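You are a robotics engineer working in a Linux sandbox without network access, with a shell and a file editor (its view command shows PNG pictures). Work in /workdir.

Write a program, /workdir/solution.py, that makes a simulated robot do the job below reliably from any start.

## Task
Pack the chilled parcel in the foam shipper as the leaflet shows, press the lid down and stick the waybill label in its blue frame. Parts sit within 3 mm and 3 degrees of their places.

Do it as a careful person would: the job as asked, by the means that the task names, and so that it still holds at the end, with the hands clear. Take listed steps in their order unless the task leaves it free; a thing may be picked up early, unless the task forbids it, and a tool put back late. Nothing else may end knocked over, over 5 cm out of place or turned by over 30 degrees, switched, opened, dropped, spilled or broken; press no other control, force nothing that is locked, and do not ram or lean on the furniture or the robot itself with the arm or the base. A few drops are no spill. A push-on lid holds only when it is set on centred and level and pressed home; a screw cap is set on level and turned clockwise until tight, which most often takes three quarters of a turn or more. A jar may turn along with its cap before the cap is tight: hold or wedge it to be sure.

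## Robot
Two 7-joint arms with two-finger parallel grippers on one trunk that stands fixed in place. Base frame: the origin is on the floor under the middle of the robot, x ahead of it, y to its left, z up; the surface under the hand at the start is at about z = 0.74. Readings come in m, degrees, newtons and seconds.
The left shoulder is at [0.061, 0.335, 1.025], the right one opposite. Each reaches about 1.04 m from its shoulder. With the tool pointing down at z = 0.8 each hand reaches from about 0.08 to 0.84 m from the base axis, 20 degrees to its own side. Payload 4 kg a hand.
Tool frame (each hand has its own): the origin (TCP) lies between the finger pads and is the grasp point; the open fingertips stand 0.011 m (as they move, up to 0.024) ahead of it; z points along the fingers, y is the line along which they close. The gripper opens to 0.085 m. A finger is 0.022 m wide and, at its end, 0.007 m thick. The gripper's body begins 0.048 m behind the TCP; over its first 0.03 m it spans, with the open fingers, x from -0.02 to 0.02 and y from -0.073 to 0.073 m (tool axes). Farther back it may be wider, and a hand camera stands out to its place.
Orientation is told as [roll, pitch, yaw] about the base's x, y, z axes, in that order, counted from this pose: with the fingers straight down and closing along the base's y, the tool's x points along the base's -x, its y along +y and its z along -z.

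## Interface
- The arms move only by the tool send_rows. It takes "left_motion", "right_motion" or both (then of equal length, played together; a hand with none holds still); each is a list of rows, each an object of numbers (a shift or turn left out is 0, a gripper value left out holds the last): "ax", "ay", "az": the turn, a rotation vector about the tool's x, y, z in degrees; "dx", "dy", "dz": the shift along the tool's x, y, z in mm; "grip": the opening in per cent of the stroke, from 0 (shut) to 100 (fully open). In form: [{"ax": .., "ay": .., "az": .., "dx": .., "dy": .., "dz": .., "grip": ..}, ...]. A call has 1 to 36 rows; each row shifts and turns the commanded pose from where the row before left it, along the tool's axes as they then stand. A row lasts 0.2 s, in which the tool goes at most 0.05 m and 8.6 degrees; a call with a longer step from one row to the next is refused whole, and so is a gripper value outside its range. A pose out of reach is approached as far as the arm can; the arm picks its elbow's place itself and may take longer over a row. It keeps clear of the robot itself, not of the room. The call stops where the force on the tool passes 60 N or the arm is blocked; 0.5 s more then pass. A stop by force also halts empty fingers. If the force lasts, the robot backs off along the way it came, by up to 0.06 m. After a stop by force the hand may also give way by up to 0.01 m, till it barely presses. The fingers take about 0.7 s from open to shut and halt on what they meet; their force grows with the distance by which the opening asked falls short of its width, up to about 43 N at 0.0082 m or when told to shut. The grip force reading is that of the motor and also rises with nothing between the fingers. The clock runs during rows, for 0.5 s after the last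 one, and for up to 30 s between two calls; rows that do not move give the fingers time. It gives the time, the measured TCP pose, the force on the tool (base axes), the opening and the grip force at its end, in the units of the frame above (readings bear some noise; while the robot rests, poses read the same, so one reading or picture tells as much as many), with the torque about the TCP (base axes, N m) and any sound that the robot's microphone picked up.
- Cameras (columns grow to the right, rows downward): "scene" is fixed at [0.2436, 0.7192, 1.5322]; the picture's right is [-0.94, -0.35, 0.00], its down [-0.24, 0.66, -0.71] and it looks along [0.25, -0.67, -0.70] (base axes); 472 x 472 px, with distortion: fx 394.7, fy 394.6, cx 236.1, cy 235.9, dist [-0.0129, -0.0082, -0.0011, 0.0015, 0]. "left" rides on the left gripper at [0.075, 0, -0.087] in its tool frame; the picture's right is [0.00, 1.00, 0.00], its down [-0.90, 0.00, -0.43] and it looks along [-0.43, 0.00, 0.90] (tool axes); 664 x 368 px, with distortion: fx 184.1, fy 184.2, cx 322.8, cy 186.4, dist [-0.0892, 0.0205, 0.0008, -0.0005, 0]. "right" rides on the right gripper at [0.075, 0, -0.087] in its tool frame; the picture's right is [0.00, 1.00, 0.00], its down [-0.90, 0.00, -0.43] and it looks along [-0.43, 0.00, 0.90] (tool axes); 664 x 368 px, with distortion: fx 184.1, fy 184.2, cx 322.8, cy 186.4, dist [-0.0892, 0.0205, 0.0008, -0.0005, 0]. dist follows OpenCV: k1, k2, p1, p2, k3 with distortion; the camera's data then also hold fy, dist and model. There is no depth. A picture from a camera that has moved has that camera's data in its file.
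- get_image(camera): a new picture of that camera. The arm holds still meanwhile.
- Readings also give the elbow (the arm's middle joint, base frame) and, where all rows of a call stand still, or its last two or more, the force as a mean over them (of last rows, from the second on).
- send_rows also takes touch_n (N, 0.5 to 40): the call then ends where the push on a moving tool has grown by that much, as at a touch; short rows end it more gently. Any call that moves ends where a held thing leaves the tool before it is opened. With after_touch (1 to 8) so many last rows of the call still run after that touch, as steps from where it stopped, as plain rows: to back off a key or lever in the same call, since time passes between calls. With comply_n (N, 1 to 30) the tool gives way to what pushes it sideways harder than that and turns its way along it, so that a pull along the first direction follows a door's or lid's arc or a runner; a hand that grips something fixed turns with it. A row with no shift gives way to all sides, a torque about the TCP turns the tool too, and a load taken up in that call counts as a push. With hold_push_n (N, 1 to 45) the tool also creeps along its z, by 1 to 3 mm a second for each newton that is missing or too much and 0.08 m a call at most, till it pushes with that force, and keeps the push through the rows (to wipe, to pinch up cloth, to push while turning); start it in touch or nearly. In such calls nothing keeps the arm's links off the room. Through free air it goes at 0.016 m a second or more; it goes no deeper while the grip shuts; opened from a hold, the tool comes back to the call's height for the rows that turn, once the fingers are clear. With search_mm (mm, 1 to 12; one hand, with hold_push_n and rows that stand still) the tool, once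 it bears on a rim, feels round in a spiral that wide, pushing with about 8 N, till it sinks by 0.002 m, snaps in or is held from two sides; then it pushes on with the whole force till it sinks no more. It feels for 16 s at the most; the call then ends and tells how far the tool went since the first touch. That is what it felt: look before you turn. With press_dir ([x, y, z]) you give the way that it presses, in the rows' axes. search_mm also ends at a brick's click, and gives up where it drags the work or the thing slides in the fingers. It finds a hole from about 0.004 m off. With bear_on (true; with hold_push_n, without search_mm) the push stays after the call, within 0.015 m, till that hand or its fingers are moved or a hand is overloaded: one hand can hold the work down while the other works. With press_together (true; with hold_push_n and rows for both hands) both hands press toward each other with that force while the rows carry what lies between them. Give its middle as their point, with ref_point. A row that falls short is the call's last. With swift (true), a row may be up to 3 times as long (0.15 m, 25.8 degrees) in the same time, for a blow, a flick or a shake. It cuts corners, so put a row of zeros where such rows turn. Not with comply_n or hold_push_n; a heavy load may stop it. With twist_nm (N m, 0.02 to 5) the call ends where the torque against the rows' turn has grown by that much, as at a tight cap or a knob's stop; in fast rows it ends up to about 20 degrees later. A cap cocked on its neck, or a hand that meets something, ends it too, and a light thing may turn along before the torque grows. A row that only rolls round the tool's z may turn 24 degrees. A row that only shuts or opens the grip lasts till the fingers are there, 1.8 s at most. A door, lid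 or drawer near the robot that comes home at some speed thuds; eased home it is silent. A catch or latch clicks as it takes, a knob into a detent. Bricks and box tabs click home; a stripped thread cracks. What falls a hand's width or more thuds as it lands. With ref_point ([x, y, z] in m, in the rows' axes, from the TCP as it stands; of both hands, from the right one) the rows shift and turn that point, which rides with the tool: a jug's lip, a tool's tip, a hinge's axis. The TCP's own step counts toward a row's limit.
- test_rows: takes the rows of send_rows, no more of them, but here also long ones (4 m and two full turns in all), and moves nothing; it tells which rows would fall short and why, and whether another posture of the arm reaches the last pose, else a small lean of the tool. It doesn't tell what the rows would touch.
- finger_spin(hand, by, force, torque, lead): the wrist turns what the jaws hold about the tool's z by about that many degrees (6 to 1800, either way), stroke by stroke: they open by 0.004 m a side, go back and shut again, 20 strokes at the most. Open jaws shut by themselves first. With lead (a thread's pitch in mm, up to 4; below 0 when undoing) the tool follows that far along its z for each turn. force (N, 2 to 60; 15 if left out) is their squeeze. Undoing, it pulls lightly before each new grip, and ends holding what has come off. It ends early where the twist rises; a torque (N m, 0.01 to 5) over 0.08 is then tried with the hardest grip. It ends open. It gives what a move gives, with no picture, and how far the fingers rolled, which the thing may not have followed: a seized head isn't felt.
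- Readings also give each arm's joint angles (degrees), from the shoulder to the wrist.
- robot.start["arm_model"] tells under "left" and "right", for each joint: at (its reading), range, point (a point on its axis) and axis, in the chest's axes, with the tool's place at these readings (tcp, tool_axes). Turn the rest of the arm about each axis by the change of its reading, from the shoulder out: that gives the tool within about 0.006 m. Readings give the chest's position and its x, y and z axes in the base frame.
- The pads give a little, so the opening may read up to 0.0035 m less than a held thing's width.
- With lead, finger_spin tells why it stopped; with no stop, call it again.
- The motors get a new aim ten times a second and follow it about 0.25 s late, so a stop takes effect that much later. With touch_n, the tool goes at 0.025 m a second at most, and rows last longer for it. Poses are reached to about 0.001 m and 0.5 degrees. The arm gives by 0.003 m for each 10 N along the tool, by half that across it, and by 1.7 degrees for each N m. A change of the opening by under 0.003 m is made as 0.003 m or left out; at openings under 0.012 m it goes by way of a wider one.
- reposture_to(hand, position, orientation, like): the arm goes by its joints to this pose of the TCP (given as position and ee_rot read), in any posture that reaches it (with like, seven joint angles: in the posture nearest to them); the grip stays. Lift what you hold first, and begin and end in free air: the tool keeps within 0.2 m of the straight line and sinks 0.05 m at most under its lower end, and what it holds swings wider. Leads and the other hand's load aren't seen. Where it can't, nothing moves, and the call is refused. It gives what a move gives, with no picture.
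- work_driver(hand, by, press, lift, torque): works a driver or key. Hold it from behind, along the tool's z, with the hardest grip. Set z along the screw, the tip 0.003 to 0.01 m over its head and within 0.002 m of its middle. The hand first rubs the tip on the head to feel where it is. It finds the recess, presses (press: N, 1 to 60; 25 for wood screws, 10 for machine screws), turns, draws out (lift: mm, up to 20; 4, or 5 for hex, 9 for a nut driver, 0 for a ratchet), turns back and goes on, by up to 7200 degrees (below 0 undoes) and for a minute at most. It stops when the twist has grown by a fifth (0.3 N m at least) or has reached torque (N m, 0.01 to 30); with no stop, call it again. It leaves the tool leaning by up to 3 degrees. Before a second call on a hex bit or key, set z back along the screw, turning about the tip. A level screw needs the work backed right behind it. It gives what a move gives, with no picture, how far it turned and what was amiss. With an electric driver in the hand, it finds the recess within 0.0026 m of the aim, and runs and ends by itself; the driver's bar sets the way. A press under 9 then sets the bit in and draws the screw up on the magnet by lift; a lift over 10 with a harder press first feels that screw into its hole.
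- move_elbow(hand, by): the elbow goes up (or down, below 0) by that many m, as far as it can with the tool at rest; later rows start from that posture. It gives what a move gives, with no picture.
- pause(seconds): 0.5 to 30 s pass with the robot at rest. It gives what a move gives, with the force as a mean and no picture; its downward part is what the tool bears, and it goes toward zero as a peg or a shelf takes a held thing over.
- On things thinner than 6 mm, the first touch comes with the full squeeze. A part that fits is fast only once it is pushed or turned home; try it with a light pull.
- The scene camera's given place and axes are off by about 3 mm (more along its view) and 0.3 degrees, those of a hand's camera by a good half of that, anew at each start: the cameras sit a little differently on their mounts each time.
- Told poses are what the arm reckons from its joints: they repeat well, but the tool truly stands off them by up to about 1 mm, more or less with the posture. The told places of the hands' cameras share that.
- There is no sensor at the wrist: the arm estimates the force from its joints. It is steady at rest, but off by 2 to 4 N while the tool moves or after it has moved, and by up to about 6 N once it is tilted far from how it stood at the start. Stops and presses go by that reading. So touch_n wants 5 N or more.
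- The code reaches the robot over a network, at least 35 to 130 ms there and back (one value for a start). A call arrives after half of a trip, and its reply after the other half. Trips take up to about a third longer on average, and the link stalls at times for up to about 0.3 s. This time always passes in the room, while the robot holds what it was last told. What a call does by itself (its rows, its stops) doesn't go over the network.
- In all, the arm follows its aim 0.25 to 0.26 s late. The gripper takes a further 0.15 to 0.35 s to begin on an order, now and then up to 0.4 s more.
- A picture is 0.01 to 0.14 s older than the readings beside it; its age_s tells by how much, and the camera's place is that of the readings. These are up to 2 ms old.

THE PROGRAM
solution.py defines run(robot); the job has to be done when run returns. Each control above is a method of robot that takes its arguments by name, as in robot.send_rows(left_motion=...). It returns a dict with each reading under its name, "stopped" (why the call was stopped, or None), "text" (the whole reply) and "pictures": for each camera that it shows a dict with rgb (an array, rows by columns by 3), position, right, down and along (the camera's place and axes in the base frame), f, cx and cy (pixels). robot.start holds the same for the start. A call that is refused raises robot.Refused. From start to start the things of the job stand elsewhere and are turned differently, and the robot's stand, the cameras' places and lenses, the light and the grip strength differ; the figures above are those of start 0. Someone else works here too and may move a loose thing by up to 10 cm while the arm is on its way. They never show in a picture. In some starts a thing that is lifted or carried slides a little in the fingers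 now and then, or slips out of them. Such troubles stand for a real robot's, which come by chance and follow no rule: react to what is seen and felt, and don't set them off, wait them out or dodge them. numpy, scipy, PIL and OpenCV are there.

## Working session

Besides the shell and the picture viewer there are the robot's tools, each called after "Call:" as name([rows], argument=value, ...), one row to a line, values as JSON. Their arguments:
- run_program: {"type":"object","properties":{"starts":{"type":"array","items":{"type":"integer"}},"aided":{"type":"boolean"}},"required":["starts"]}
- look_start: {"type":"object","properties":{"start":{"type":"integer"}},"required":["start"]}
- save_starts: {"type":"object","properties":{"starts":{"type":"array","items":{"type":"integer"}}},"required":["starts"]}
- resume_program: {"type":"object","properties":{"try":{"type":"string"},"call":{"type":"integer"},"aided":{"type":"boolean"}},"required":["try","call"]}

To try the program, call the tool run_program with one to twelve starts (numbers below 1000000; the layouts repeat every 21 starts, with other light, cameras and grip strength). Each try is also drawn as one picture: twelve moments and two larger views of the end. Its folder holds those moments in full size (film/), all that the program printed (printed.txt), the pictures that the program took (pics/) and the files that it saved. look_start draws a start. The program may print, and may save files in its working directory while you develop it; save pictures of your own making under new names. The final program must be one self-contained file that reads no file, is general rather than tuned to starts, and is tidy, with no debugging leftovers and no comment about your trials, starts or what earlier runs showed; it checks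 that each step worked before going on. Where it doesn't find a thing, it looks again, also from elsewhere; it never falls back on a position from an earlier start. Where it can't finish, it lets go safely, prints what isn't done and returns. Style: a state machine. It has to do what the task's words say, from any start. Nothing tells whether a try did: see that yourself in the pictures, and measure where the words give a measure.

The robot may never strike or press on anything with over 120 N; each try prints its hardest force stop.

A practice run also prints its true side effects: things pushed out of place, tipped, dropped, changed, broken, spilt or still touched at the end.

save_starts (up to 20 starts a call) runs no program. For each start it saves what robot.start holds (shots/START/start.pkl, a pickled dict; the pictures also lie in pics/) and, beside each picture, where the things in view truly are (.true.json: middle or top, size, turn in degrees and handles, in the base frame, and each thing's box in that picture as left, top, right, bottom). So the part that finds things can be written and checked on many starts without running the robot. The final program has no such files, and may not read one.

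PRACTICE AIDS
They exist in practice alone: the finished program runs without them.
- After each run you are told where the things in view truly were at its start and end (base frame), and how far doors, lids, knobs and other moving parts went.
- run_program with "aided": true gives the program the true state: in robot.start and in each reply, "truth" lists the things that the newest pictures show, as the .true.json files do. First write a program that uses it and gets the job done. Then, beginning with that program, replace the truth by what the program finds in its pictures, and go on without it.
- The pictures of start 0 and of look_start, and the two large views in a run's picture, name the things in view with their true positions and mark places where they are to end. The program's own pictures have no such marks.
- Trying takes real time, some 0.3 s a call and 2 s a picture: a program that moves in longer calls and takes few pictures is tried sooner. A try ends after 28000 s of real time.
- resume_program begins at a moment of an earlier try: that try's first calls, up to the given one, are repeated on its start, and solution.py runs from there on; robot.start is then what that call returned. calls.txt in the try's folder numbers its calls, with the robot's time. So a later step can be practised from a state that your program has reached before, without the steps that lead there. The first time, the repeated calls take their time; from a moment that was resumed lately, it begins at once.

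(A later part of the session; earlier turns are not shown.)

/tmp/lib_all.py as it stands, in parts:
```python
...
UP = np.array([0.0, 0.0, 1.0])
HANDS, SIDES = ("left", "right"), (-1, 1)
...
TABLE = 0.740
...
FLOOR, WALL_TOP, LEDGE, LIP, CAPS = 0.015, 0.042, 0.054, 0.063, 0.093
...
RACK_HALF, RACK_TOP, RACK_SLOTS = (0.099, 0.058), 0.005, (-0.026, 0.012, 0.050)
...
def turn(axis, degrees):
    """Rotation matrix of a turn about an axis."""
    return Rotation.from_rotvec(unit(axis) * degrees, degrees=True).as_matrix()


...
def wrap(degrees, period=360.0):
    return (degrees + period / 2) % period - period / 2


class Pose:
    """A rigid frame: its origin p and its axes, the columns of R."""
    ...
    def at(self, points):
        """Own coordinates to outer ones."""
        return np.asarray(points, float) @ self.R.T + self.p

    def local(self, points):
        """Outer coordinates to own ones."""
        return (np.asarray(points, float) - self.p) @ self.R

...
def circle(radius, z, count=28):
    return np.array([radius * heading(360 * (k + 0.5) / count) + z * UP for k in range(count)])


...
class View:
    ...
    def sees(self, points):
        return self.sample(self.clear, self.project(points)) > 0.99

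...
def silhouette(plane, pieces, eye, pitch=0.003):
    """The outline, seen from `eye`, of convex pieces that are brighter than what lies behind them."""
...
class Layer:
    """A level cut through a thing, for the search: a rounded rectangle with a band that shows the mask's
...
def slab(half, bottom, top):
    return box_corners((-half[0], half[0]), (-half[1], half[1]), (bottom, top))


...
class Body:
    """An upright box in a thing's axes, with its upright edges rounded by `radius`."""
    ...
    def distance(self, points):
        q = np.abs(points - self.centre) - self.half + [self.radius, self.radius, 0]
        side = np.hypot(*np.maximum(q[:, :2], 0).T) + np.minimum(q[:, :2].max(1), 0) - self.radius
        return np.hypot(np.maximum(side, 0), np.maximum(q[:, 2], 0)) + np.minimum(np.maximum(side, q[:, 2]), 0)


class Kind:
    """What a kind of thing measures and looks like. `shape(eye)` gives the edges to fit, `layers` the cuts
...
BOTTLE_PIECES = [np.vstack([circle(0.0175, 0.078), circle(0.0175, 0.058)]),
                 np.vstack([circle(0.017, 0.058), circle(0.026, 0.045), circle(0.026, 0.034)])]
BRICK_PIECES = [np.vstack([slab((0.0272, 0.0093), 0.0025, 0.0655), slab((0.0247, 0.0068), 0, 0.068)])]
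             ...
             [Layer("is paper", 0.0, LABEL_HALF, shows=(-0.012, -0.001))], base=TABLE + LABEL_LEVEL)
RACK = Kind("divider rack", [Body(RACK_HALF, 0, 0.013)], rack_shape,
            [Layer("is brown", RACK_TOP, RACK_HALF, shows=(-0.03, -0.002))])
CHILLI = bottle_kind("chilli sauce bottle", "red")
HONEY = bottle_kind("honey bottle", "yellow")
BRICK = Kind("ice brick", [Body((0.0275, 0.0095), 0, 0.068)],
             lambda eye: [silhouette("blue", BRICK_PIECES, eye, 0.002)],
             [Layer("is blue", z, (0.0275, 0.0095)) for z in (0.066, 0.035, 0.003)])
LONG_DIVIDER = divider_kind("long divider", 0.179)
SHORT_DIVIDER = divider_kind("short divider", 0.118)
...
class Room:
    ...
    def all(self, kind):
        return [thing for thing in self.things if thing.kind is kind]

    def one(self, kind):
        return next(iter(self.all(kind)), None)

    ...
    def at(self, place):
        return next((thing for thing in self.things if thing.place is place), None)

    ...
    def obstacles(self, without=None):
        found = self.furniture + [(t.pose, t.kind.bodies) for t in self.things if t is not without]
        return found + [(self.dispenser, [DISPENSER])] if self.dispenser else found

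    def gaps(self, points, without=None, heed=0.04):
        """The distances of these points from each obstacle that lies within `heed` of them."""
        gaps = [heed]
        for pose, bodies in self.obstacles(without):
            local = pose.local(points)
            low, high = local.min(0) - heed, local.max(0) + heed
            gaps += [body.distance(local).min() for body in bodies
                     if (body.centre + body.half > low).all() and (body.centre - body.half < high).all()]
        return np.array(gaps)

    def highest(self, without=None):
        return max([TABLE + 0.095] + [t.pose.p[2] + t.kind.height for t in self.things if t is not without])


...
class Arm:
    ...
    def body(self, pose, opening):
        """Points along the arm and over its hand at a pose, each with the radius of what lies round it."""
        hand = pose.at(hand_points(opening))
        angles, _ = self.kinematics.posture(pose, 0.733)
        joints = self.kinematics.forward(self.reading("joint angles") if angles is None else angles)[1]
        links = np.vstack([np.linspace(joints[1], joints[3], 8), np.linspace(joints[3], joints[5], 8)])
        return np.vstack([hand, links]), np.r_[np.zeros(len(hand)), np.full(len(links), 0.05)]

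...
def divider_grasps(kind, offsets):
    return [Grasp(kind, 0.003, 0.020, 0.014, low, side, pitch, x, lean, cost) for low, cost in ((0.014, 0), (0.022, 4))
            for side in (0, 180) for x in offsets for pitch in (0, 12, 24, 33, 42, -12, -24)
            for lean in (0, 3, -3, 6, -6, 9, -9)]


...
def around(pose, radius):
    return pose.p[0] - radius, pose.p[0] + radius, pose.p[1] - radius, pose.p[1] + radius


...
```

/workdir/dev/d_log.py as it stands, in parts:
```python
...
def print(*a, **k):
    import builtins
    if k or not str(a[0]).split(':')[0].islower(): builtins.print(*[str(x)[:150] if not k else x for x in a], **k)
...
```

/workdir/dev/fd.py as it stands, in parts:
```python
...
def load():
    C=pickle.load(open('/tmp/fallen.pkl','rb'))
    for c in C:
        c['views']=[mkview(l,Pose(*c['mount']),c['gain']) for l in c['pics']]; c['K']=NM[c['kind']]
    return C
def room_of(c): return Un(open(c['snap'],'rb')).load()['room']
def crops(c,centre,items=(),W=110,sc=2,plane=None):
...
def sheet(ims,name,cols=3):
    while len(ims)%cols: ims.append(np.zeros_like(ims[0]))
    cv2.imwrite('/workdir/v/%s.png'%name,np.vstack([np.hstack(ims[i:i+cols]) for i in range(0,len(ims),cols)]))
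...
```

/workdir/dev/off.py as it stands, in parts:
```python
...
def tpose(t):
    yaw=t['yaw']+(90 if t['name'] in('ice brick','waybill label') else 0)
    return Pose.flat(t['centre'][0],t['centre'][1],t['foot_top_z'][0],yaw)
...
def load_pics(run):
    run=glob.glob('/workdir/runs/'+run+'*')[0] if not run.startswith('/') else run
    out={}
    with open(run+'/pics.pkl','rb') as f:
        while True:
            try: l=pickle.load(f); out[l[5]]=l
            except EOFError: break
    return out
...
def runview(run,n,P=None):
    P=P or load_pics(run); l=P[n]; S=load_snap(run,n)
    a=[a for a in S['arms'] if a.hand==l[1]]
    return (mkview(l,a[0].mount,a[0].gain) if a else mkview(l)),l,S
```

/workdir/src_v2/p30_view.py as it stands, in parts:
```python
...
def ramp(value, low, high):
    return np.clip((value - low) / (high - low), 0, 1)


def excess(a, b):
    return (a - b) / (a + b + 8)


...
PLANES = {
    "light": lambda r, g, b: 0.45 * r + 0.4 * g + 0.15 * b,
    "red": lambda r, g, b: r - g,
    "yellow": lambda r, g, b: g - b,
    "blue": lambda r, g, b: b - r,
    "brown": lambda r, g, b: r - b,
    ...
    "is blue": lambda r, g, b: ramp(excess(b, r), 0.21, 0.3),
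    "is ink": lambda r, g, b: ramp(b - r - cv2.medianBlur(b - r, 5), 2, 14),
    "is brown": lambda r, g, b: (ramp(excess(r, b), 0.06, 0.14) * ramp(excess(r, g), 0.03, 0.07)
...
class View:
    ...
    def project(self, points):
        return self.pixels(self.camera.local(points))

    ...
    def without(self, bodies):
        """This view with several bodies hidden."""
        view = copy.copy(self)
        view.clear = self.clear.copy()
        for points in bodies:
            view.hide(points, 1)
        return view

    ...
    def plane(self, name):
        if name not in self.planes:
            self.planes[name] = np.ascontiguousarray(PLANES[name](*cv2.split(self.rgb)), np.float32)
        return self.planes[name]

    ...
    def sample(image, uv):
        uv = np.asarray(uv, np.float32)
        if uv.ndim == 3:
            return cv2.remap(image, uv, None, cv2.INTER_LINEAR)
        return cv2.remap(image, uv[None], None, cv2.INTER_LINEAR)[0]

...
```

View /workdir/v/a.png

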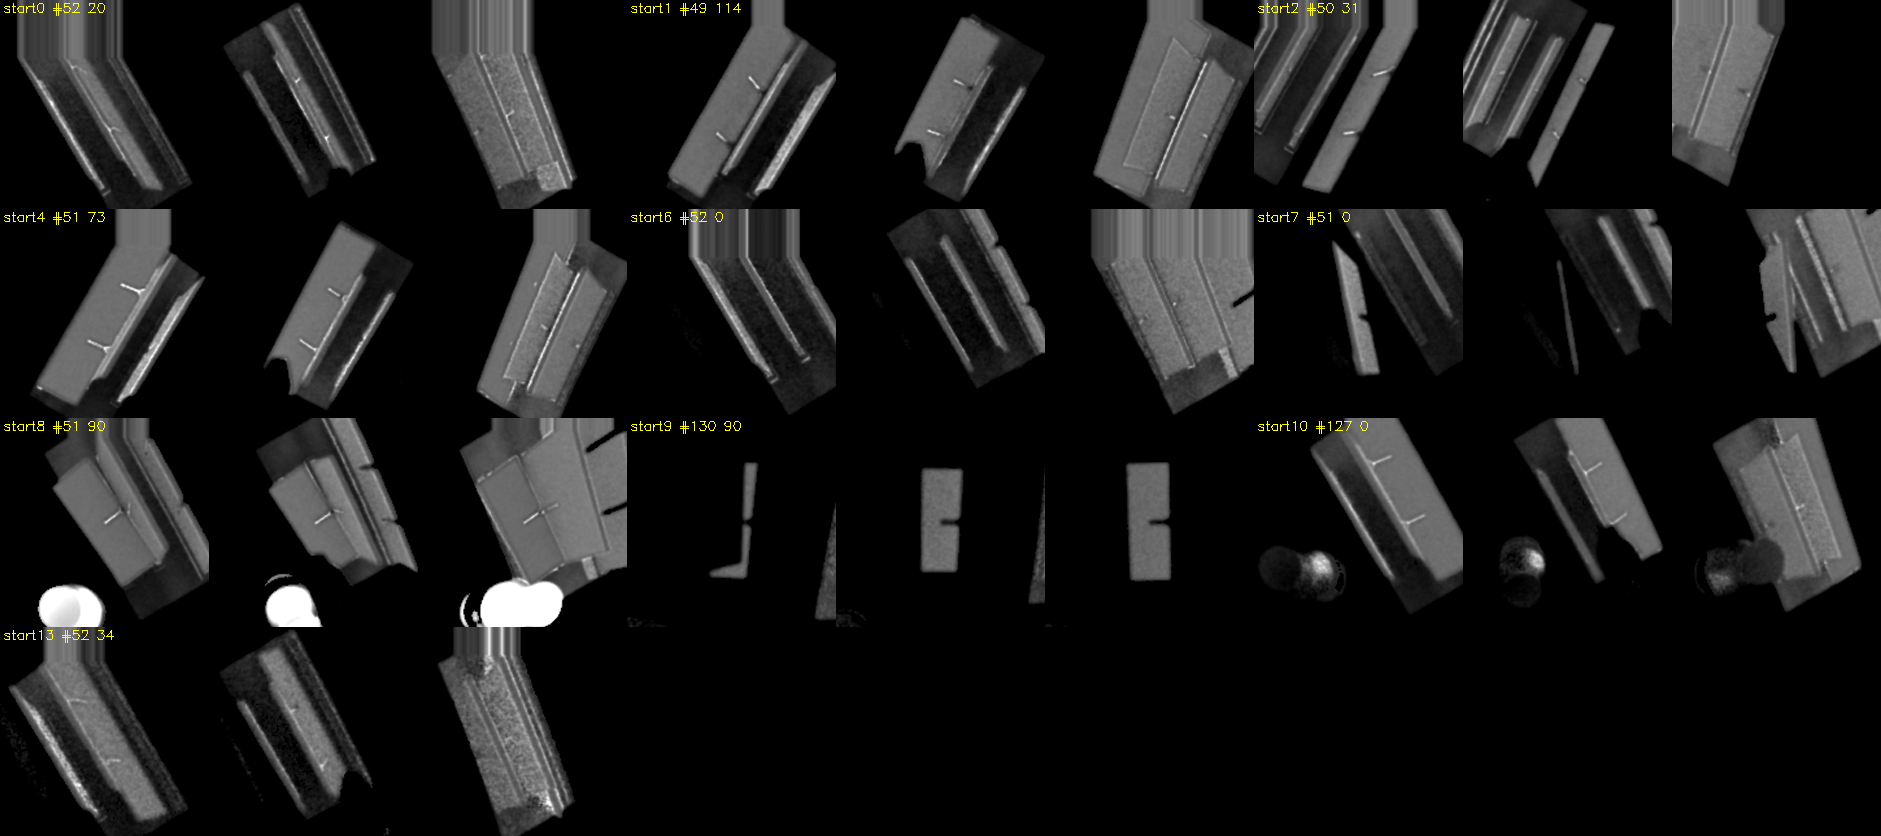

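View /workdir/v/b.png

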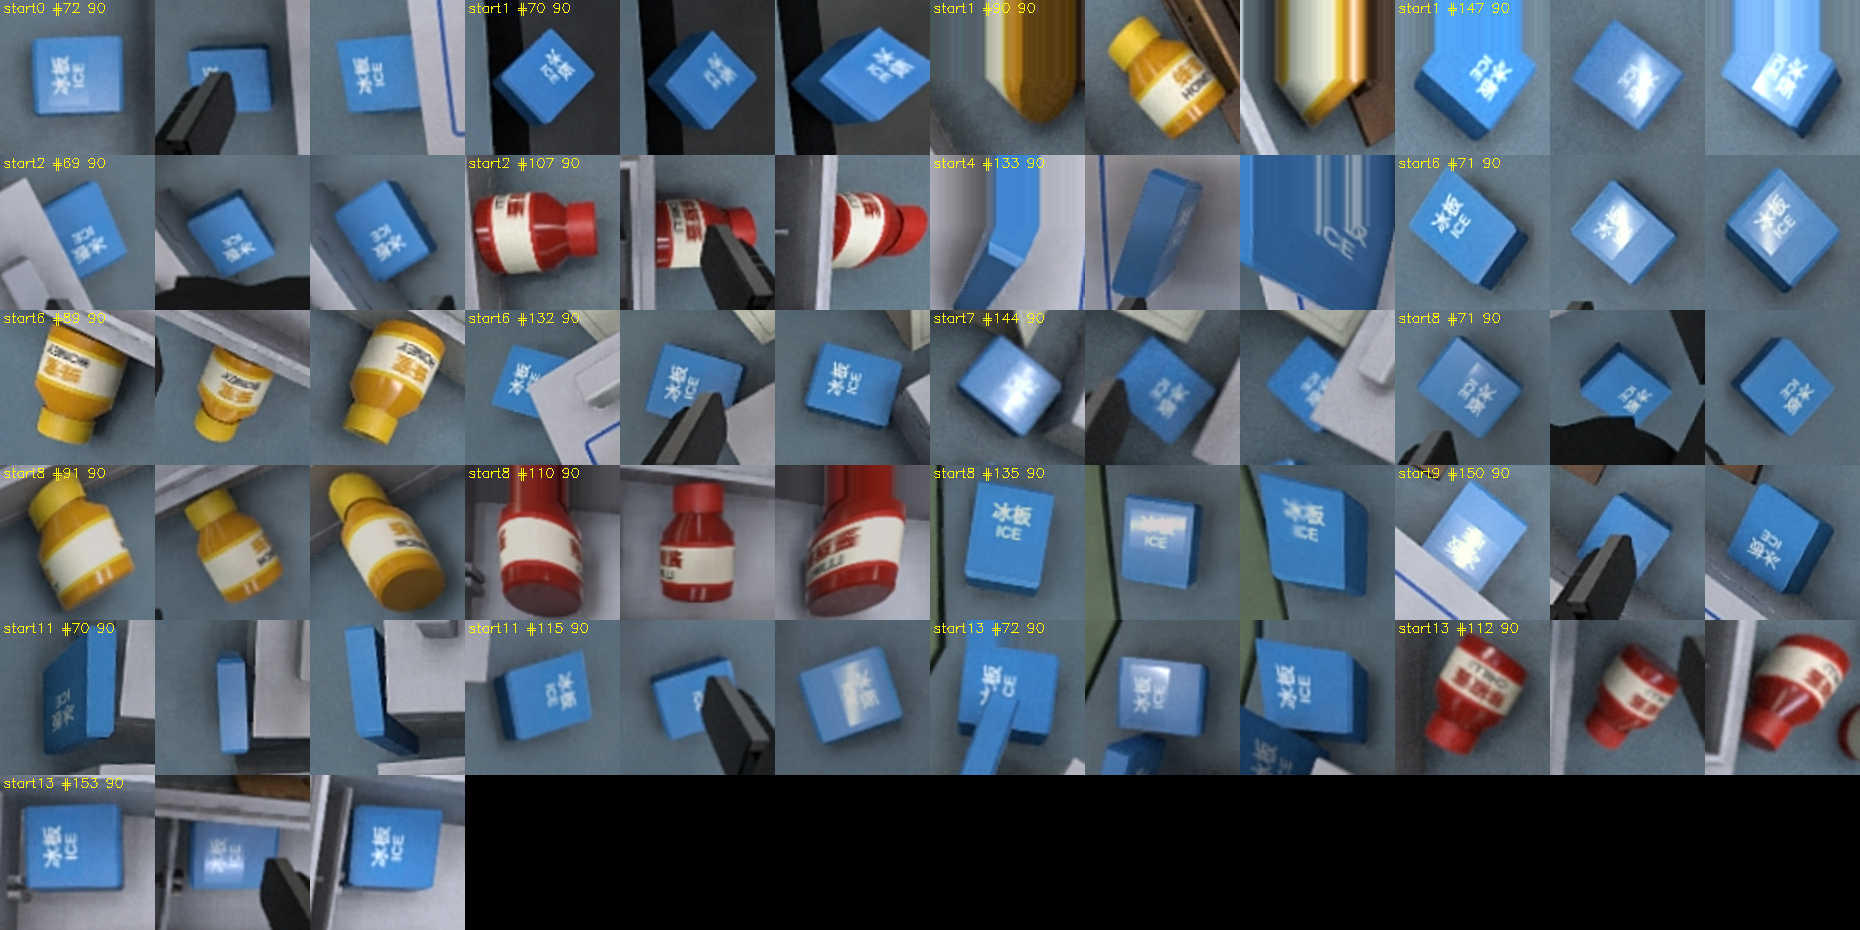

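```bash
cd /workdir && cat > src/p69_fallen.py <<'E'


# ---------------------------------------------------------------- finding what has fallen

def skin(pieces, count=600):
    """Points spread evenly over convex pieces, and their outward normals, as long as the area that each stands for."""
    hulls = [spatial.ConvexHull(piece) for piece in pieces]
    a, b, c = np.vstack([hull.points[hull.simplices] for hull in hulls]).transpose(1, 0, 2)
    areas = np.r_[0, np.cumsum(np.linalg.norm(np.cross(b - a, c - a), axis=1) / 2)]
    share, face = np.modf(np.interp(np.arange(0.5, count) / count * areas[-1], areas, np.arange(len(areas))))
    face, mix = face.astype(int), (np.arange(count) * 0.618034 % 1)[:, None]
    points = a[face] + np.sqrt(share)[:, None] * ((b - a)[face] * mix + (c - a)[face] * (1 - mix))
    return points, np.vstack([hull.equations[:, :3] for hull in hulls])[face] * areas[-1] / count


class Look:
    """How a kind of part looks however it lies: the mask of its colour, its shape, and the box of a mark that
    lacks the colour and tells its top from its bottom."""

    def __init__(self, kind, mask, plane, pieces, mark):
        self.kind, self.mask, self.plane, self.pieces = kind, mask, plane, pieces
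        self.middle = UP * kind.height / 2
        points, normals = skin(pieces)
        coloured = (np.abs(points - mark[0]) > mark[1]).any(1)
        self.points, self.normals = points[coloured] - self.middle, normals[coloured]

    def evidence(self, view, room):
        """For each pixel: 1 if it shows the colour and no known thing explains that, -1 if nothing of the colour can
        be there, and about 0 if that can't be told."""
        alike = [t.pose.at(t.kind.corners) for t in room.things if t.kind in LOOKS and LOOKS[t.kind].mask == self.mask]
        cover = [t.pose.at(body.corners) for t in room.things if t.kind is not RACK for body in t.kind.bodies
                 if body.corners[:, 2].max() > FLOOR]
        mask = view.plane(self.mask)
        return view.without(alike).clear * (mask - (1 - mask) * (0.25 + 0.75 * view.without(cover).clear))

    def scores(self, views, maps, centres, turns, every=1):
        """For each pose: the evidence summed over the part's pictures, and their area."""
        points = centres[:, None] + self.points[::every] @ turns.transpose(0, 2, 1)
        normals = self.normals[::every] @ turns.transpose(0, 2, 1)
        total = area = 0
        for view, image in zip(views, maps):
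            rays = view.camera.p - points
            weights = np.maximum((rays * normals).sum(-1), 0) / np.linalg.norm(rays, axis=-1) ** 3 * every
            total = total + (weights * view.sample(image, view.project(points))).sum(1)
            area = area + weights.sum(1)
        sunk = np.maximum(TABLE - points[..., 2].min(1), 0)
        return total - area * (sunk / 0.01) ** 2, area

    def find(self, views, room, area):
        rng = np.random.default_rng(0)
        maps = [self.evidence(view, room) for view in views]
        grid = np.mgrid[area[0]:area[1]:0.008, area[2]:area[3]:0.008, TABLE:TABLE + 0.11:0.012].reshape(3, -1).T
        votes = np.array([view.sample(cv2.GaussianBlur(np.maximum(image, 0), (0, 0), 4), view.project(grid).reshape(-1, 10, 2)).ravel()
                          for view, image in zip(views, maps)])
        votes = (votes.sum(0) - votes.max(0)) ** 3
        if votes.max() < 1e-3:
            return None, 0
        centres = grid[rng.choice(len(grid), 1500, p=votes / votes.sum())]
        turns = Rotation.random(1500, rng).as_matrix()
        for keep, step, blur, every in ((400, 0.012, 3, 7), (120, 0.006, 2, 5), (40, 0.003, 1, 3), (12, 0.0012, 0.5, 1), (4, 0.0005, 0.5, 1)):
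            soft = [cv2.GaussianBlur(image, (0, 0), blur) for image in maps]
            best = self.scores(views, soft, centres, turns, every)[0]
            order = np.argsort(-best)[:keep]
            centres, turns, best = centres[order], turns[order], best[order]
            for _ in range(60):
                steps = step * rng.normal(size=(keep, 6)) * (rng.random((keep, 6)) < 0.5)
                tried = (centres + steps[:, :3],
                         turns @ Rotation.from_rotvec(steps[:, 3:] / self.levers).as_matrix())
                score = self.scores(views, soft, *tried, every)[0]
                better = score > best
                centres[better], turns[better], best[better] = tried[0][better], tried[1][better], score[better]
        total, seen = self.scores(views, maps, centres, turns)
        k = np.argmax(total)
        return Pose(centres[k] - turns[k] @ self.middle, turns[k]), total[k] / seen[k]

    @property
    def levers(self):
        return np.sqrt((self.points ** 2).sum(1).mean() - (self.points ** 2).mean(0))


WHOLE_BOTTLE = [np.vstack([circle(0.0175, 0.078), circle(0.0175, 0.058)]),
                np.vstack([circle(0.017, 0.058), circle(0.026, 0.045), circle(0.026, 0)])]
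LOOKS = {
    CHILLI: Look(CHILLI, "is red", "red", WHOLE_BOTTLE, ((0, 0, 0.022), (1, 1, 0.012))),
    HONEY: Look(HONEY, "is yellow", "yellow", WHOLE_BOTTLE, ((0, 0, 0.022), (1, 1, 0.012))),
    BRICK: Look(BRICK, "is ice", "blue", BRICK_PIECES, ((0, 0, 0.046), (0.015, 1, 0.013))),
    LONG_DIVIDER: Look(LONG_DIVIDER, "is card", "card", [LONG_DIVIDER.corners], ((0, 0, 1), (0, 0, 0))),
    SHORT_DIVIDER: Look(SHORT_DIVIDER, "is card", "card", [SHORT_DIVIDER.corners], ((0, 0, 1), (0, 0, 0))),
}
E
python3 - <<'E'
p='src/p30_view.py'; s=open(p).read()
s=s.replace('''    "is ink":''','''    "is ice": lambda r, g, b: np.maximum(PLANES["is blue"](r, g, b), ramp(b - r, 45, 65)),
    "is card": lambda r, g, b: PLANES["is brown"](r, g, b) * ramp(excess(g, b), 0.10, 0.16),
    "is ink":''')
open(p,'w').write(s)
E
cat > dev/t28.py <<'E'
from fd import *
C=load(); sel=sys.argv[1]; ims=[]
for i,c in enumerate(C):
    if sel=='div' and 'div' not in c['kind'] or sel=='rest' and ('div' in c['kind'] or c['true']['tilt']<5) or sel not in('div','rest') and str(i) not in sel.split(','): continue
    if any(e['name'][-7:]==c['kind'][-7:] and np.linalg.norm(np.array(e['centre'])-c['spot'])<0.25 for e in c['earlier']): continue
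    room=room_of(c); K=c['K']; t=c['true']; t0=time.time()
    pose,sc=LOOKS[K].find(c['views'],room,around(Pose(c['spot']),0.35 if i==7 else 0.18))
    if pose is None: print(i,'none'); continue
    e=(pose.at([0,0,K.height/2])-t['centre'])*1000
    print(i,c['run'][4:],c['kind'][:5],'score %.2f'%sc,'err',e.round(1),'tilt %.0f/%d'%(pose.tilt,t['tilt']),'yaw %.0f'%wrap(pose.yaw-tpose(t).yaw,180),'%.1fs'%(time.time()-t0))
    L=LOOKS[K]
    ims.append(crops(c,t['centre'],[(lambda v:pose.at(silhouette('card',L.pieces,pose.local(v.camera.p),0.005).points),(255,0,255))],W=160 if 'div' in c['kind'] else 100,sc=1.3 if 'div' in c['kind'] else 2))
sheet(ims,'a')
E
cd dev; python3 t28.py rest; python3 t28.py div
```

```text
1 start0 ice b score 0.83 err [-0.6 -0.3  2.7] tilt 94/90 yaw -1 1.2s
7 start1 ice b score 0.97 err [4.  2.3 4. ] tilt 85/90 yaw 88 1.3s
8 start1 honey score 0.43 err [-0.1  0.4  0.5] tilt 100/90 yaw -46 1.2s
11 start1 ice b score 0.85 err [ 0.1 -0.5  2.5] tilt 90/90 yaw -63 1.3s
13 start2 ice b score 0.80 err [0.  0.1 3. ] tilt 90/90 yaw -19 1.3s
24 start6 ice b score 0.92 err [-0.4 -1.   0.8] tilt 90/90 yaw -30 1.3s
25 start6 honey score 0.57 err [-0.6 -1.   0.6] tilt 95/90 yaw -1 1.1s
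27 start6 ice b score 0.72 err [-0.1 -0.8  2.5] tilt 91/90 yaw 2 1.3s
33 start7 ice b score 0.80 err [-0.5 -0.4  1.6] tilt 91/90 yaw -1 1.2s
35 start8 ice b score 0.85 err [ 1.  -0.9  1.3] tilt 90/90 yaw 81 1.2s
36 start8 honey score 0.66 err [-2.   1.8  0.9] tilt 88/90 yaw -4 1.0s
38 start8 ice b score 0.92 err [ 0.1 -1.2  1. ] tilt 89/90 yaw -3 1.1s
44 start9 ice b score 0.76 err [ 0.5 -1.   2.4] tilt 89/90 yaw 10 1.1s
52 start11 ice b score 0.86 err [-0.9 -0.7  1.8] tilt 89/90 yaw -81 1.1s
56 start13 ice b score 0.80 err [ 0.3 -1.   1. ] tilt 91/90 yaw -0 1.1s
58 start13 chill score 0.72 err [-1.3  0.3  0.3] tilt 95/90 yaw -1 1.0s
60 start13 ice b score 0.81 err [1.6 0.9 3.3] tilt 84/90 yaw 38 1.1s
0 start0 long  score 0.28 err [ 1.   2.2 -1.9] tilt 164/20 yaw -0 1.5s
6 start1 long  score 0.68 err [-1.   0.7 -1.9] tilt 62/114 yaw -0 1.4s
12 start2 long  score 0.56 err [ 0.1  3.1 14.3] tilt 155/31 yaw -0 1.4s
18 start4 long  score 0.65 err [ 0.2  1.1 -2.6] tilt 75/73 yaw 1 1.3s
23 start6 short score 0.59 err [0.8 0.  5.4] tilt 178/0 yaw 0 1.3s
28 start7 short score 0.36 err [ 0.1 -0.7  0.6] tilt 179/0 yaw -2 1.3s
34 start8 short score 0.78 err [ 1.  -0.3 -2.3] tilt 102/90 yaw -0 1.3s
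39 start9 long  score 0.65 err [ 0.1  3.1 -2.7] tilt 171/10 yaw -1 1.4s
43 start9 short score 0.49 err [-0.9  0.2  0.6] tilt 90/90 yaw -2 1.5s
45 start10 long  score 0.66 err [ 0.3  0.1 -4.6] tilt 77/74 yaw -0 1.4s
51 start11 long  score 0.32 err [-2.  -0.6  3.5] tilt 23/25 yaw 0 1.4s
55 start13 long  score 0.47 err [-2.2 -1.6 11.6] tilt 147/34 yaw -0 1.4s
```

View /workdir/v/a.png

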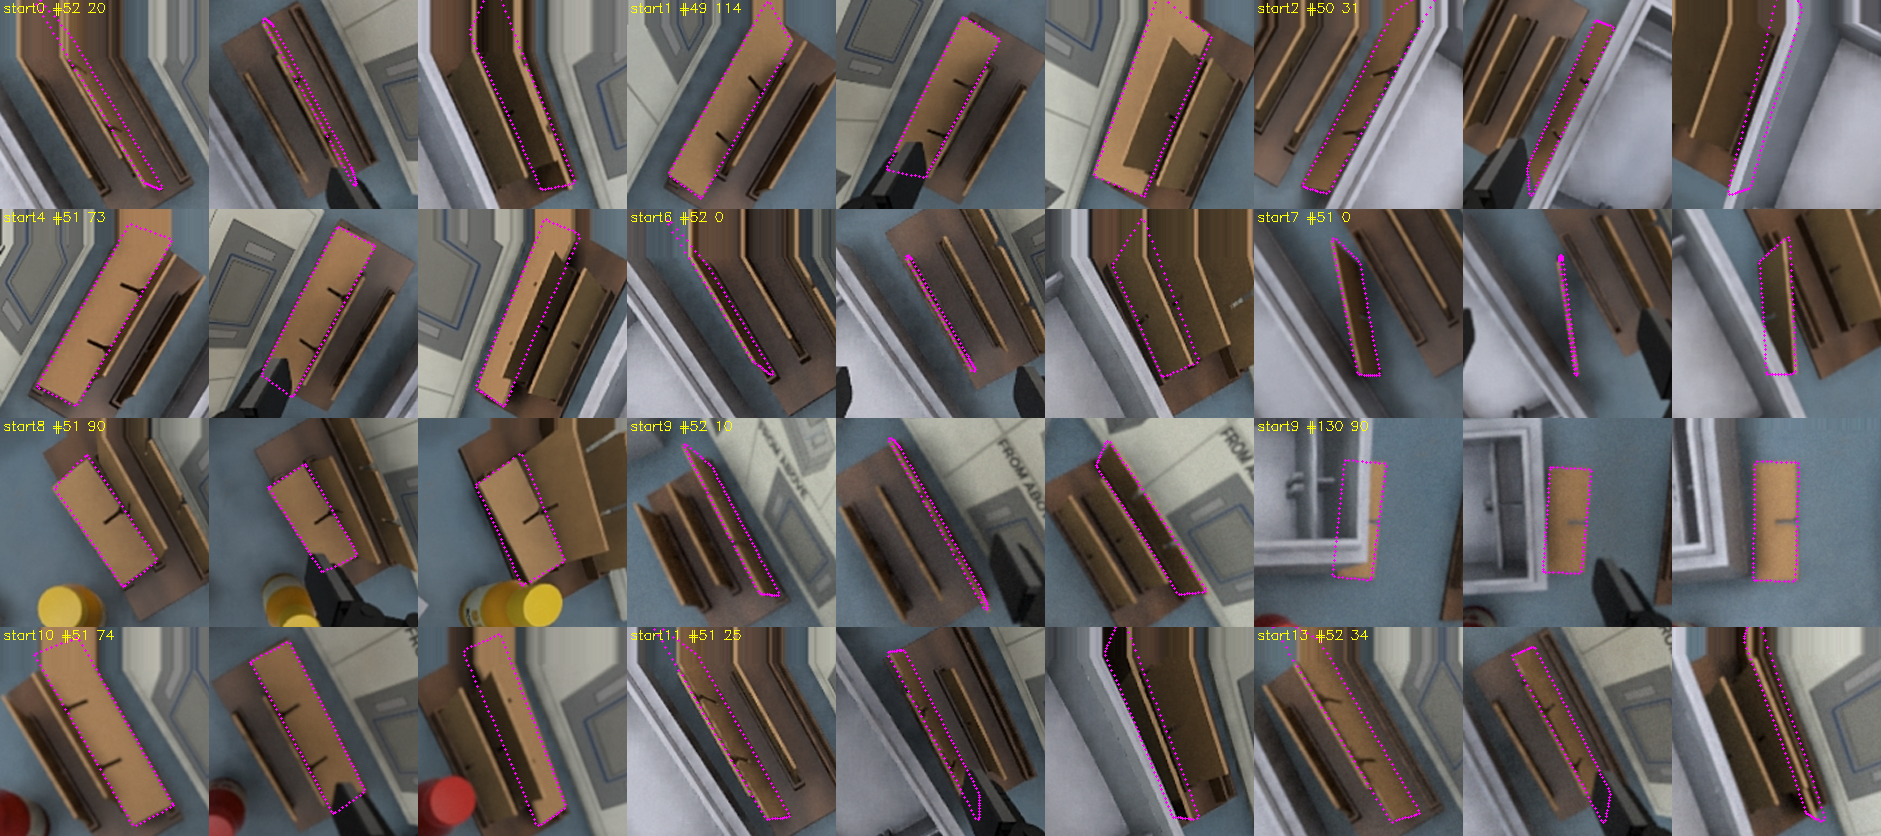

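```bash
cd /workdir/dev && cat > t29.py <<'E'
from off import *
P=load_pics('045_start46'); ims=[]
for n,l in P.items():
    if l[0] in('carry','inspect','approach') and n>95 and len(ims)<40:
        v,l,S=runview('045_start46',n,P); rack=S['room'].one(RACK).pose
        pts=rack.at(slab(RACK_HALF,0,0.016))
        if v.sees(pts).all(): ims.append((np.linalg.norm(v.camera.p-rack.p),n,v,rack))
ims.sort(key=lambda x:x[0]); out=[]
for d,n,v,rack in ims[:3]:
    row=[]
    for z in (0.016,):
        xs,ys=np.arange(-0.11,0.11,0.00025),np.arange(-0.07,0.07,0.00025)
        g=np.stack(np.meshgrid(xs,ys,[z]),-1)[:,:,0]; im=np.clip(v.sample(v.rgb,v.project(rack.at(g)))*1.8,0,255).astype(np.uint8)[...,::-1].copy()
        for s,L in zip(RACK_SLOTS,(0.179,0.118,0.118)):
            for a in(-1,1):
                for b in(-1,1): cv2.circle(im,(int((a*(L/2+0.004)+0.11)/0.00025),int((s+b*0.005+0.07)/0.00025)),2,(255,0,255),-1)
        print(n,d,rack.local(v.camera.p)); out.append(im)
cv2.imwrite('/workdir/v/a.png',np.hstack(out[:2]))
E
python3 t29.py
```

```text
188 0.29427824590848356 [0.1313 0.1129 0.238 ]
181 0.33015828379492057 [0.1296 0.1129 0.2819]
205 0.33165981177743037 [0.1105 0.1852 0.2519]
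```

View /workdir/v/a.png

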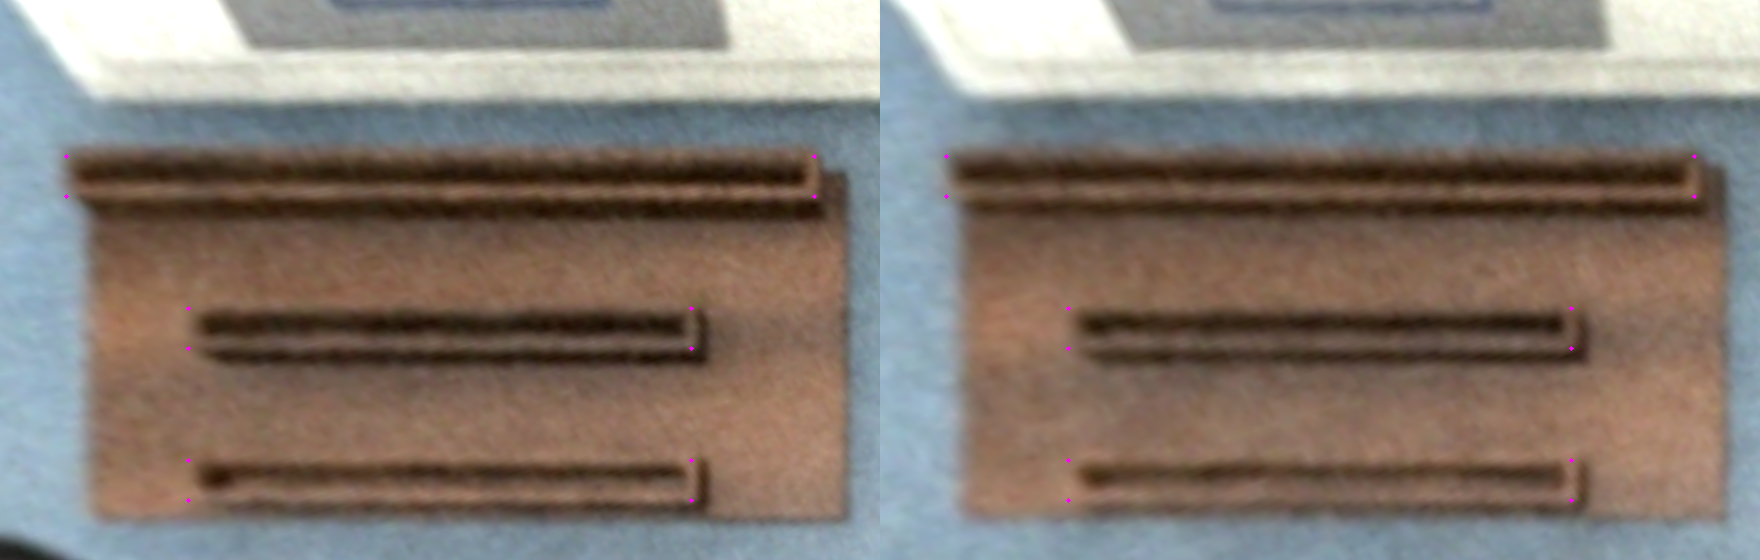

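```bash
cd /workdir && python3 - <<'E'
p='src/p40_kinds.py'; s=open(p).read()
s=s.replace('''RACK = Kind("divider rack", [Body(RACK_HALF, 0, 0.013)], rack_shape,
            [Layer("is brown", RACK_TOP, RACK_HALF, shows=(-0.03, -0.002))])''','''RACK = Kind("divider rack",
            [Body((RACK_HALF[0], 0.046), 0, RACK_TOP, (0, 0.012))]
            + [Body((half, 0.0012), 0, 0.016, (0, slot + s * 0.004))
               for half, slot in zip((0.093, 0.063, 0.063), RACK_SLOTS) for s in SIDES],
            rack_shape, [Layer("is brown", RACK_TOP, RACK_HALF, shows=(-0.03, -0.002))])''')
open(p,'w').write(s)
p='src/p60_plan.py'; s=open(p).read()
s=s.replace("((0.014, 0), (0.022, 4))","((0.014, 0), (0.022, 8))")
open(p,'w').write(s)
p='src/p45_room.py'; s=open(p).read()
a=s.index("    def gaps("); b=s.index("    def highest")
s=s[:a]+'''    def distances(self, points, without=None, heed=0.04):
        """The distance of each of these points (columns) from each obstacle that lies within `heed` (rows)."""
        found = [np.full(len(points), heed)]
        for pose, bodies in self.obstacles(without):
            local = pose.local(points)
            low, high = local.min(0) - heed, local.max(0) + heed
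            found += [body.distance(local) for body in bodies
                      if (body.centre + body.half > low).all() and (body.centre - body.half < high).all()]
        return np.array(found)

    def gaps(self, points, without=None, heed=0.04):
        return self.distances(points, without, heed).min(1)

'''+s[b:]
open(p,'w').write(s)
E
cat > src/p69_fallen.py <<'E'


# ---------------------------------------------------------------- finding what has fallen

def skin(pieces, count=600):
    """Points spread evenly over convex pieces, and their outward normals, as long as the area that each stands for."""
    hulls = [spatial.ConvexHull(piece) for piece in pieces]
    a, b, c = np.vstack([hull.points[hull.simplices] for hull in hulls]).transpose(1, 0, 2)
    areas = np.r_[0, np.cumsum(np.linalg.norm(np.cross(b - a, c - a), axis=1) / 2)]
    share, face = np.modf(np.interp(np.arange(0.5, count) / count * areas[-1], areas, np.arange(len(areas))))
    face, mix = face.astype(int), (np.arange(count) * 0.618034 % 1)[:, None]
    points = a[face] + np.sqrt(share)[:, None] * ((b - a)[face] * mix + (c - a)[face] * (1 - mix))
    return points, np.vstack([hull.equations[:, :3] for hull in hulls])[face] * areas[-1] / count


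class Look:
    """How a kind of part looks however it lies: its convex pieces, the mask of its colour, and the marks
    on it, which are dark in the picture plane `plane` and tell its top from its bottom."""

    # The search's rounds: how many poses go on, their steps in metres, the pictures' blur, every which point counts.
    ROUNDS = ((400, 0.012, 3, 7), (120, 0.006, 2, 5), (40, 0.003, 1, 3), (12, 0.0012, 0.5, 1), (4, 0.0005, 0.5, 1))

    def __init__(self, kind, pieces, mask, plane, marks):
        self.kind, self.mask, self.plane, self.middle = kind, mask, plane, UP * kind.height / 2
        self.marks = np.array(marks) - self.middle
        points, normals = skin(pieces)
        coloured = spatial.distance.cdist(points, marks).min(1) > (0.004 if kind.period else 0.012)
        self.points, self.normals = points[coloured] - self.middle, normals[coloured]
        self.levers = np.sqrt(self.points.var(0).sum() - self.points.var(0))

    def evidence(self, view, room):
        """For each pixel: 1 if it shows the colour and no known thing explains that, -1 if the part can't be there,
        and about 0 where it may be hidden."""
        alike = [t.pose.at(t.kind.corners) for t in room.things if t.kind in LOOKS and LOOKS[t.kind].mask == self.mask]
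        cover = [t.pose.at(body.corners) for t in room.things if t.kind is not RACK for body in t.kind.bodies
                 if body.corners[:, 2].max() > FLOOR]
        mask = view.plane(self.mask)
        return view.without(alike).clear * (mask - (1 - mask) * (0.25 + 0.75 * view.without(cover).clear))

    def scores(self, room, sights, centres, turns, every=1):
        """For each pose: the evidence summed over its pictures, less what it floats or sinks in; and their area."""
        points = centres[:, None] + self.points[::every] @ turns.transpose(0, 2, 1)
        normals = self.normals[::every] @ turns.transpose(0, 2, 1)
        total = area = 0
        for view, evidence in sights:
            rays = view.camera.p - points
            weights = np.maximum((rays * normals).sum(-1), 0) / np.linalg.norm(rays, axis=-1) ** 3
            total, area = total + (weights * view.sample(evidence, view.project(points))).sum(1), area + weights.sum(1)
        gaps = points[..., 2] - TABLE
        if len(centres) < 50:
            gaps = room.distances(points.reshape(-1, 3), heed=0.01).min(0).reshape(gaps.shape)
            total -= area * GRAVITY * np.minimum(centres[:, 2] - centres[:, 2].min(), 0.02)
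        return total - area * (np.minimum(gaps.min(1), 0) / SOFT) ** 2, area

    def find(self, views, room, area):
        """The pose of such a part in the area, other than the known ones, and how plainly it shows; or (None, 0)."""
        rng, maps = np.random.default_rng(0), [self.evidence(view, room) for view in views]
        grid = np.mgrid[area[0]:area[1]:0.008, area[2]:area[3]:0.008, TABLE:TABLE + 0.11:10j].reshape(3, -1).T
        votes = np.array([view.sample(cv2.GaussianBlur(np.maximum(image, 0), (0, 0), 4), view.project(grid.reshape(-1, 10, 3)))
                          for view, image in zip(views, maps)])
        votes = (votes.sum(0) - votes.max(0)).ravel() ** 3
        if votes.max() < 1e-3:
            return None, 0
        centres, turns = grid[rng.choice(len(grid), 1500, p=votes / votes.sum())], Rotation.random(1500, rng).as_matrix()
        for keep, step, blur, every in self.ROUNDS:
            sights = [(view, cv2.GaussianBlur(image, (0, 0), blur)) for view, image in zip(views, maps)]
            order = np.argsort(-self.scores(room, sights, centres, turns, every)[0])[:keep]
            centres, turns = centres[order], turns[order]
            best, seen = self.scores(room, sights, centres, turns, every)
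            for _ in range(60):
                steps = step * rng.normal(size=(keep, 6)) * (rng.random((keep, 6)) < 0.5)
                tried = centres + steps[:, :3], turns @ Rotation.from_rotvec(steps[:, 3:] / self.levers).as_matrix()
                score = self.scores(room, sights, *tried, every)[0]
                better = score > best
                centres[better], turns[better], best[better] = tried[0][better], tried[1][better], score[better]
        k = np.argmax(best)
        ways = [Pose(centres[k], turns[k] @ turn((1, 0, 0), flip)) for flip in (0, 180)[:2 if self.kind.period else 1]]
        return min(ways, key=lambda way: self.marks_brightness(way, views)) @ Pose(-self.middle), best[k] / seen[k]

    def marks_brightness(self, middle, views):
        total = 0
        for view in views:
            marks = self.marks[self.marks[:, 1] * middle.local(view.camera.p)[1] >= 0]
            total += view.sample(view.plane(self.plane), view.project(middle.at(marks))).sum()
        return total


def card_look(kind, slots, bottom):
    return Look(kind, [kind.corners], "is card", "brown", [(x, 0, bottom + z) for x in slots for z in np.arange(0.002, 0.02, 0.002)])


GRAVITY, SOFT = 5, 0.01
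WHOLE_BOTTLE = [BOTTLE_PIECES[0], np.vstack([BOTTLE_PIECES[1], circle(0.026, 0)])]
LOOKS = {
    CHILLI: Look(CHILLI, WHOLE_BOTTLE, "is red", "red", circle(0.026, 0.022)),
    HONEY: Look(HONEY, WHOLE_BOTTLE, "is yellow", "yellow", circle(0.026, 0.022)),
    BRICK: Look(BRICK, BRICK_PIECES, "is ice", "blue",
                np.mgrid[-0.012:0.012:7j, -0.0095:0.0095:2j, 0.044:0.056:5j].reshape(3, -1).T),
    LONG_DIVIDER: card_look(LONG_DIVIDER, (-0.030, 0.030), 0.022),
    SHORT_DIVIDER: card_look(SHORT_DIVIDER, (0.0,), 0.0),
}
E
sed -i 's/total -= area \* GRAVITY \* np.minimum(centres\[:, 2\] - centres\[:, 2\].min(), 0.02)/total -= area * GRAVITY * (points[..., 2].min(1) - TABLE) * 0 + area * GRAVITY * (centres[:, 2] - TABLE)/' src/p69_fallen.py
cd dev; cat > t28.py <<'E'
from fd import *
import lib_all
C=load(); sel=sys.argv[1]; ims=[]
if len(sys.argv)>2: lib_all.GRAVITY,lib_all.SOFT=map(float,sys.argv[2:4])
for i,c in enumerate(C):
    if sel=='div' and 'div' not in c['kind'] or sel=='rest' and ('div' in c['kind'] or c['true']['tilt']<5) or sel not in('div','rest') and str(i) not in sel.split(','): continue
    if any(e['name'][-7:]==c['kind'][-7:] and np.linalg.norm(np.array(e['centre'])-c['spot'])<0.25 for e in c['earlier']): continue
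    room=room_of(c); K=c['K']; t=c['true']; t0=time.time()
    pose,sc=LOOKS[K].find(c['views'],room,around(Pose(c['spot']),0.35 if i==7 else 0.18))
    if pose is None: print(i,'none'); continue
    e=(pose.at([0,0,K.height/2])-t['centre'])*1000
    print(i,c['kind'][:5],'%.2f'%sc,e.round(1),'tilt %.0f/%d'%(pose.tilt,t['tilt']),'yaw %.0f'%wrap(pose.yaw-tpose(t).yaw,180) if 'div' in c['kind'] else 'n %.0f'%np.degrees(np.arccos(abs(pose.R[2,1]))),'%.1fs'%(time.time()-t0))
    L=LOOKS[K]; pieces=WHOLE_BOTTLE if K.period is None else [K.corners]
    ims.append(crops(c,t['centre'],[(lambda v:pose.at(silhouette('card',pieces,pose.local(v.camera.p),0.005).points),(255,0,255)),(pose.at(L.marks[::3]+L.middle),(0,255,0))],W=160 if 'div' in c['kind'] else 100,sc=1.3 if 'div' in c['kind'] else 2))
sheet(ims,'a')
E
python3 t28.py div 10 0.006 > /tmp/o1 & python3 t28.py div 4 0.008 > /tmp/o2; wait; paste /tmp/o1 /tmp/o2;  python3 t28.py rest 10 0.006
```

```text
0 long  -0.01 [2.1 4.1 0.1] tilt 168/20 yaw 0 3.7s	0 long  0.13 [ 1.  -0.8 -0.3] tilt 165/20 yaw 0 3.3s
6 long  0.56 [ 0.7  1.3 -9. ] tilt 91/114 yaw 0 3.2s	6 long  0.61 [-1.5  0.7  0.3] tilt 115/114 yaw 0 3.1s
12 long  0.39 [-0.  -0.6  0.5] tilt 25/31 yaw -0 3.2s	12 long  0.50 [ 0.6 -0.3  0.7] tilt 26/31 yaw 0 3.2s
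18 long  0.48 [  0.4  -0.4 -13.9] tilt 95/73 yaw 0 3.4s	18 long  0.54 [  0.5  -0.5 -13.4] tilt 96/73 yaw 1 3.3s
23 short 0.30 [-0.1 -3.5 -0. ] tilt 3/0 yaw 0 3.3s	23 short 0.47 [-0.3 -0.5  1. ] tilt 4/0 yaw -0 3.3s
28 short 0.15 [ 0.2 -0.1  0.1] tilt 1/0 yaw -2 3.3s	28 short 0.28 [ 0.1 -0.2  0.7] tilt 1/0 yaw -2 3.2s
34 short 0.71 [  2.6   0.1 -10.8] tilt 89/90 yaw -1 3.5s	34 short 0.75 [ 1.8 -0.1 -6.7] tilt 91/90 yaw -1 3.5s
39 long  0.36 [-0.2  2.8 -0.5] tilt 172/10 yaw -0 3.1s	39 long  0.51 [ 0.  -0.5 -0.8] tilt 8/10 yaw -0 3.1s
43 short 0.50 [-0.9  1.1  0.5] tilt 90/90 yaw -2 2.7s	43 short 0.52 [-1.3  0.8  0.6] tilt 90/90 yaw 1 2.7s
45 long  0.52 [  1.    3.8 -16.7] tilt 91/74 yaw -1 3.4s	45 long  0.57 [  0.8   2.3 -11. ] tilt 83/74 yaw -1 3.3s
51 long  0.06 [ 2.5 -1.4  0.6] tilt 168/25 yaw -0 3.5s	51 long  0.18 [-2.  -1.6  0.8] tilt 157/25 yaw -0 3.4s
55 long  0.29 [ 1.6 -0.   1.8] tilt 157/34 yaw -0 3.2s	55 long  0.43 [ 1.4 -1.1  2.7] tilt 156/34 yaw -0 3.3s
1 ice b 0.70 [-0.8 -0.1  0.6] tilt 90/90 n 1 2.6s
7 ice b 0.61 [7.9 1.9 2.9] tilt 88/90 n 4 2.6s
8 honey 0.19 [ 1.1  1.7 -0.1] tilt 91/90 n 59 2.4s
11 ice b 0.75 [-0.4 -0.1  0.3] tilt 90/90 n 0 2.4s
13 ice b 0.41 [-9.8 -0.1 19.4] tilt 89/90 n 66 2.8s
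24 ice b 0.75 [-0.  -0.9  0.4] tilt 90/90 n 0 2.8s
25 honey -0.00 [-9.7 -2.3 -1.1] tilt 90/90 n 74 2.7s
27 ice b 0.61 [1.  0.2 0.7] tilt 90/90 n 1 2.8s
33 ice b 0.67 [-0.4 -0.3  0.4] tilt 90/90 n 0 2.8s
35 ice b 0.74 [ 0.6 -0.8  0.4] tilt 90/90 n 0 2.9s
36 honey -0.35 [  3.6 -12.8  -0.6] tilt 104/90 n 85 2.5s
38 ice b 0.81 [ 0.6 -1.   0.5] tilt 89/90 n 1 2.6s
44 ice b 0.61 [ 1.1 -1.1  0.7] tilt 90/90 n 1 2.6s
52 ice b 0.55 [-1.9 -0.6  0. ] tilt 90/90 n 89 3.0s
56 ice b 0.67 [ 0.5 -0.9  0.4] tilt 90/90 n 1 3.1s
58 chill 0.42 [-1.2  0.6  0.1] tilt 93/90 n 57 2.5s
60 ice b 0.54 [1.5 0.7 0.5] tilt 90/90 n 1 3.0s
```

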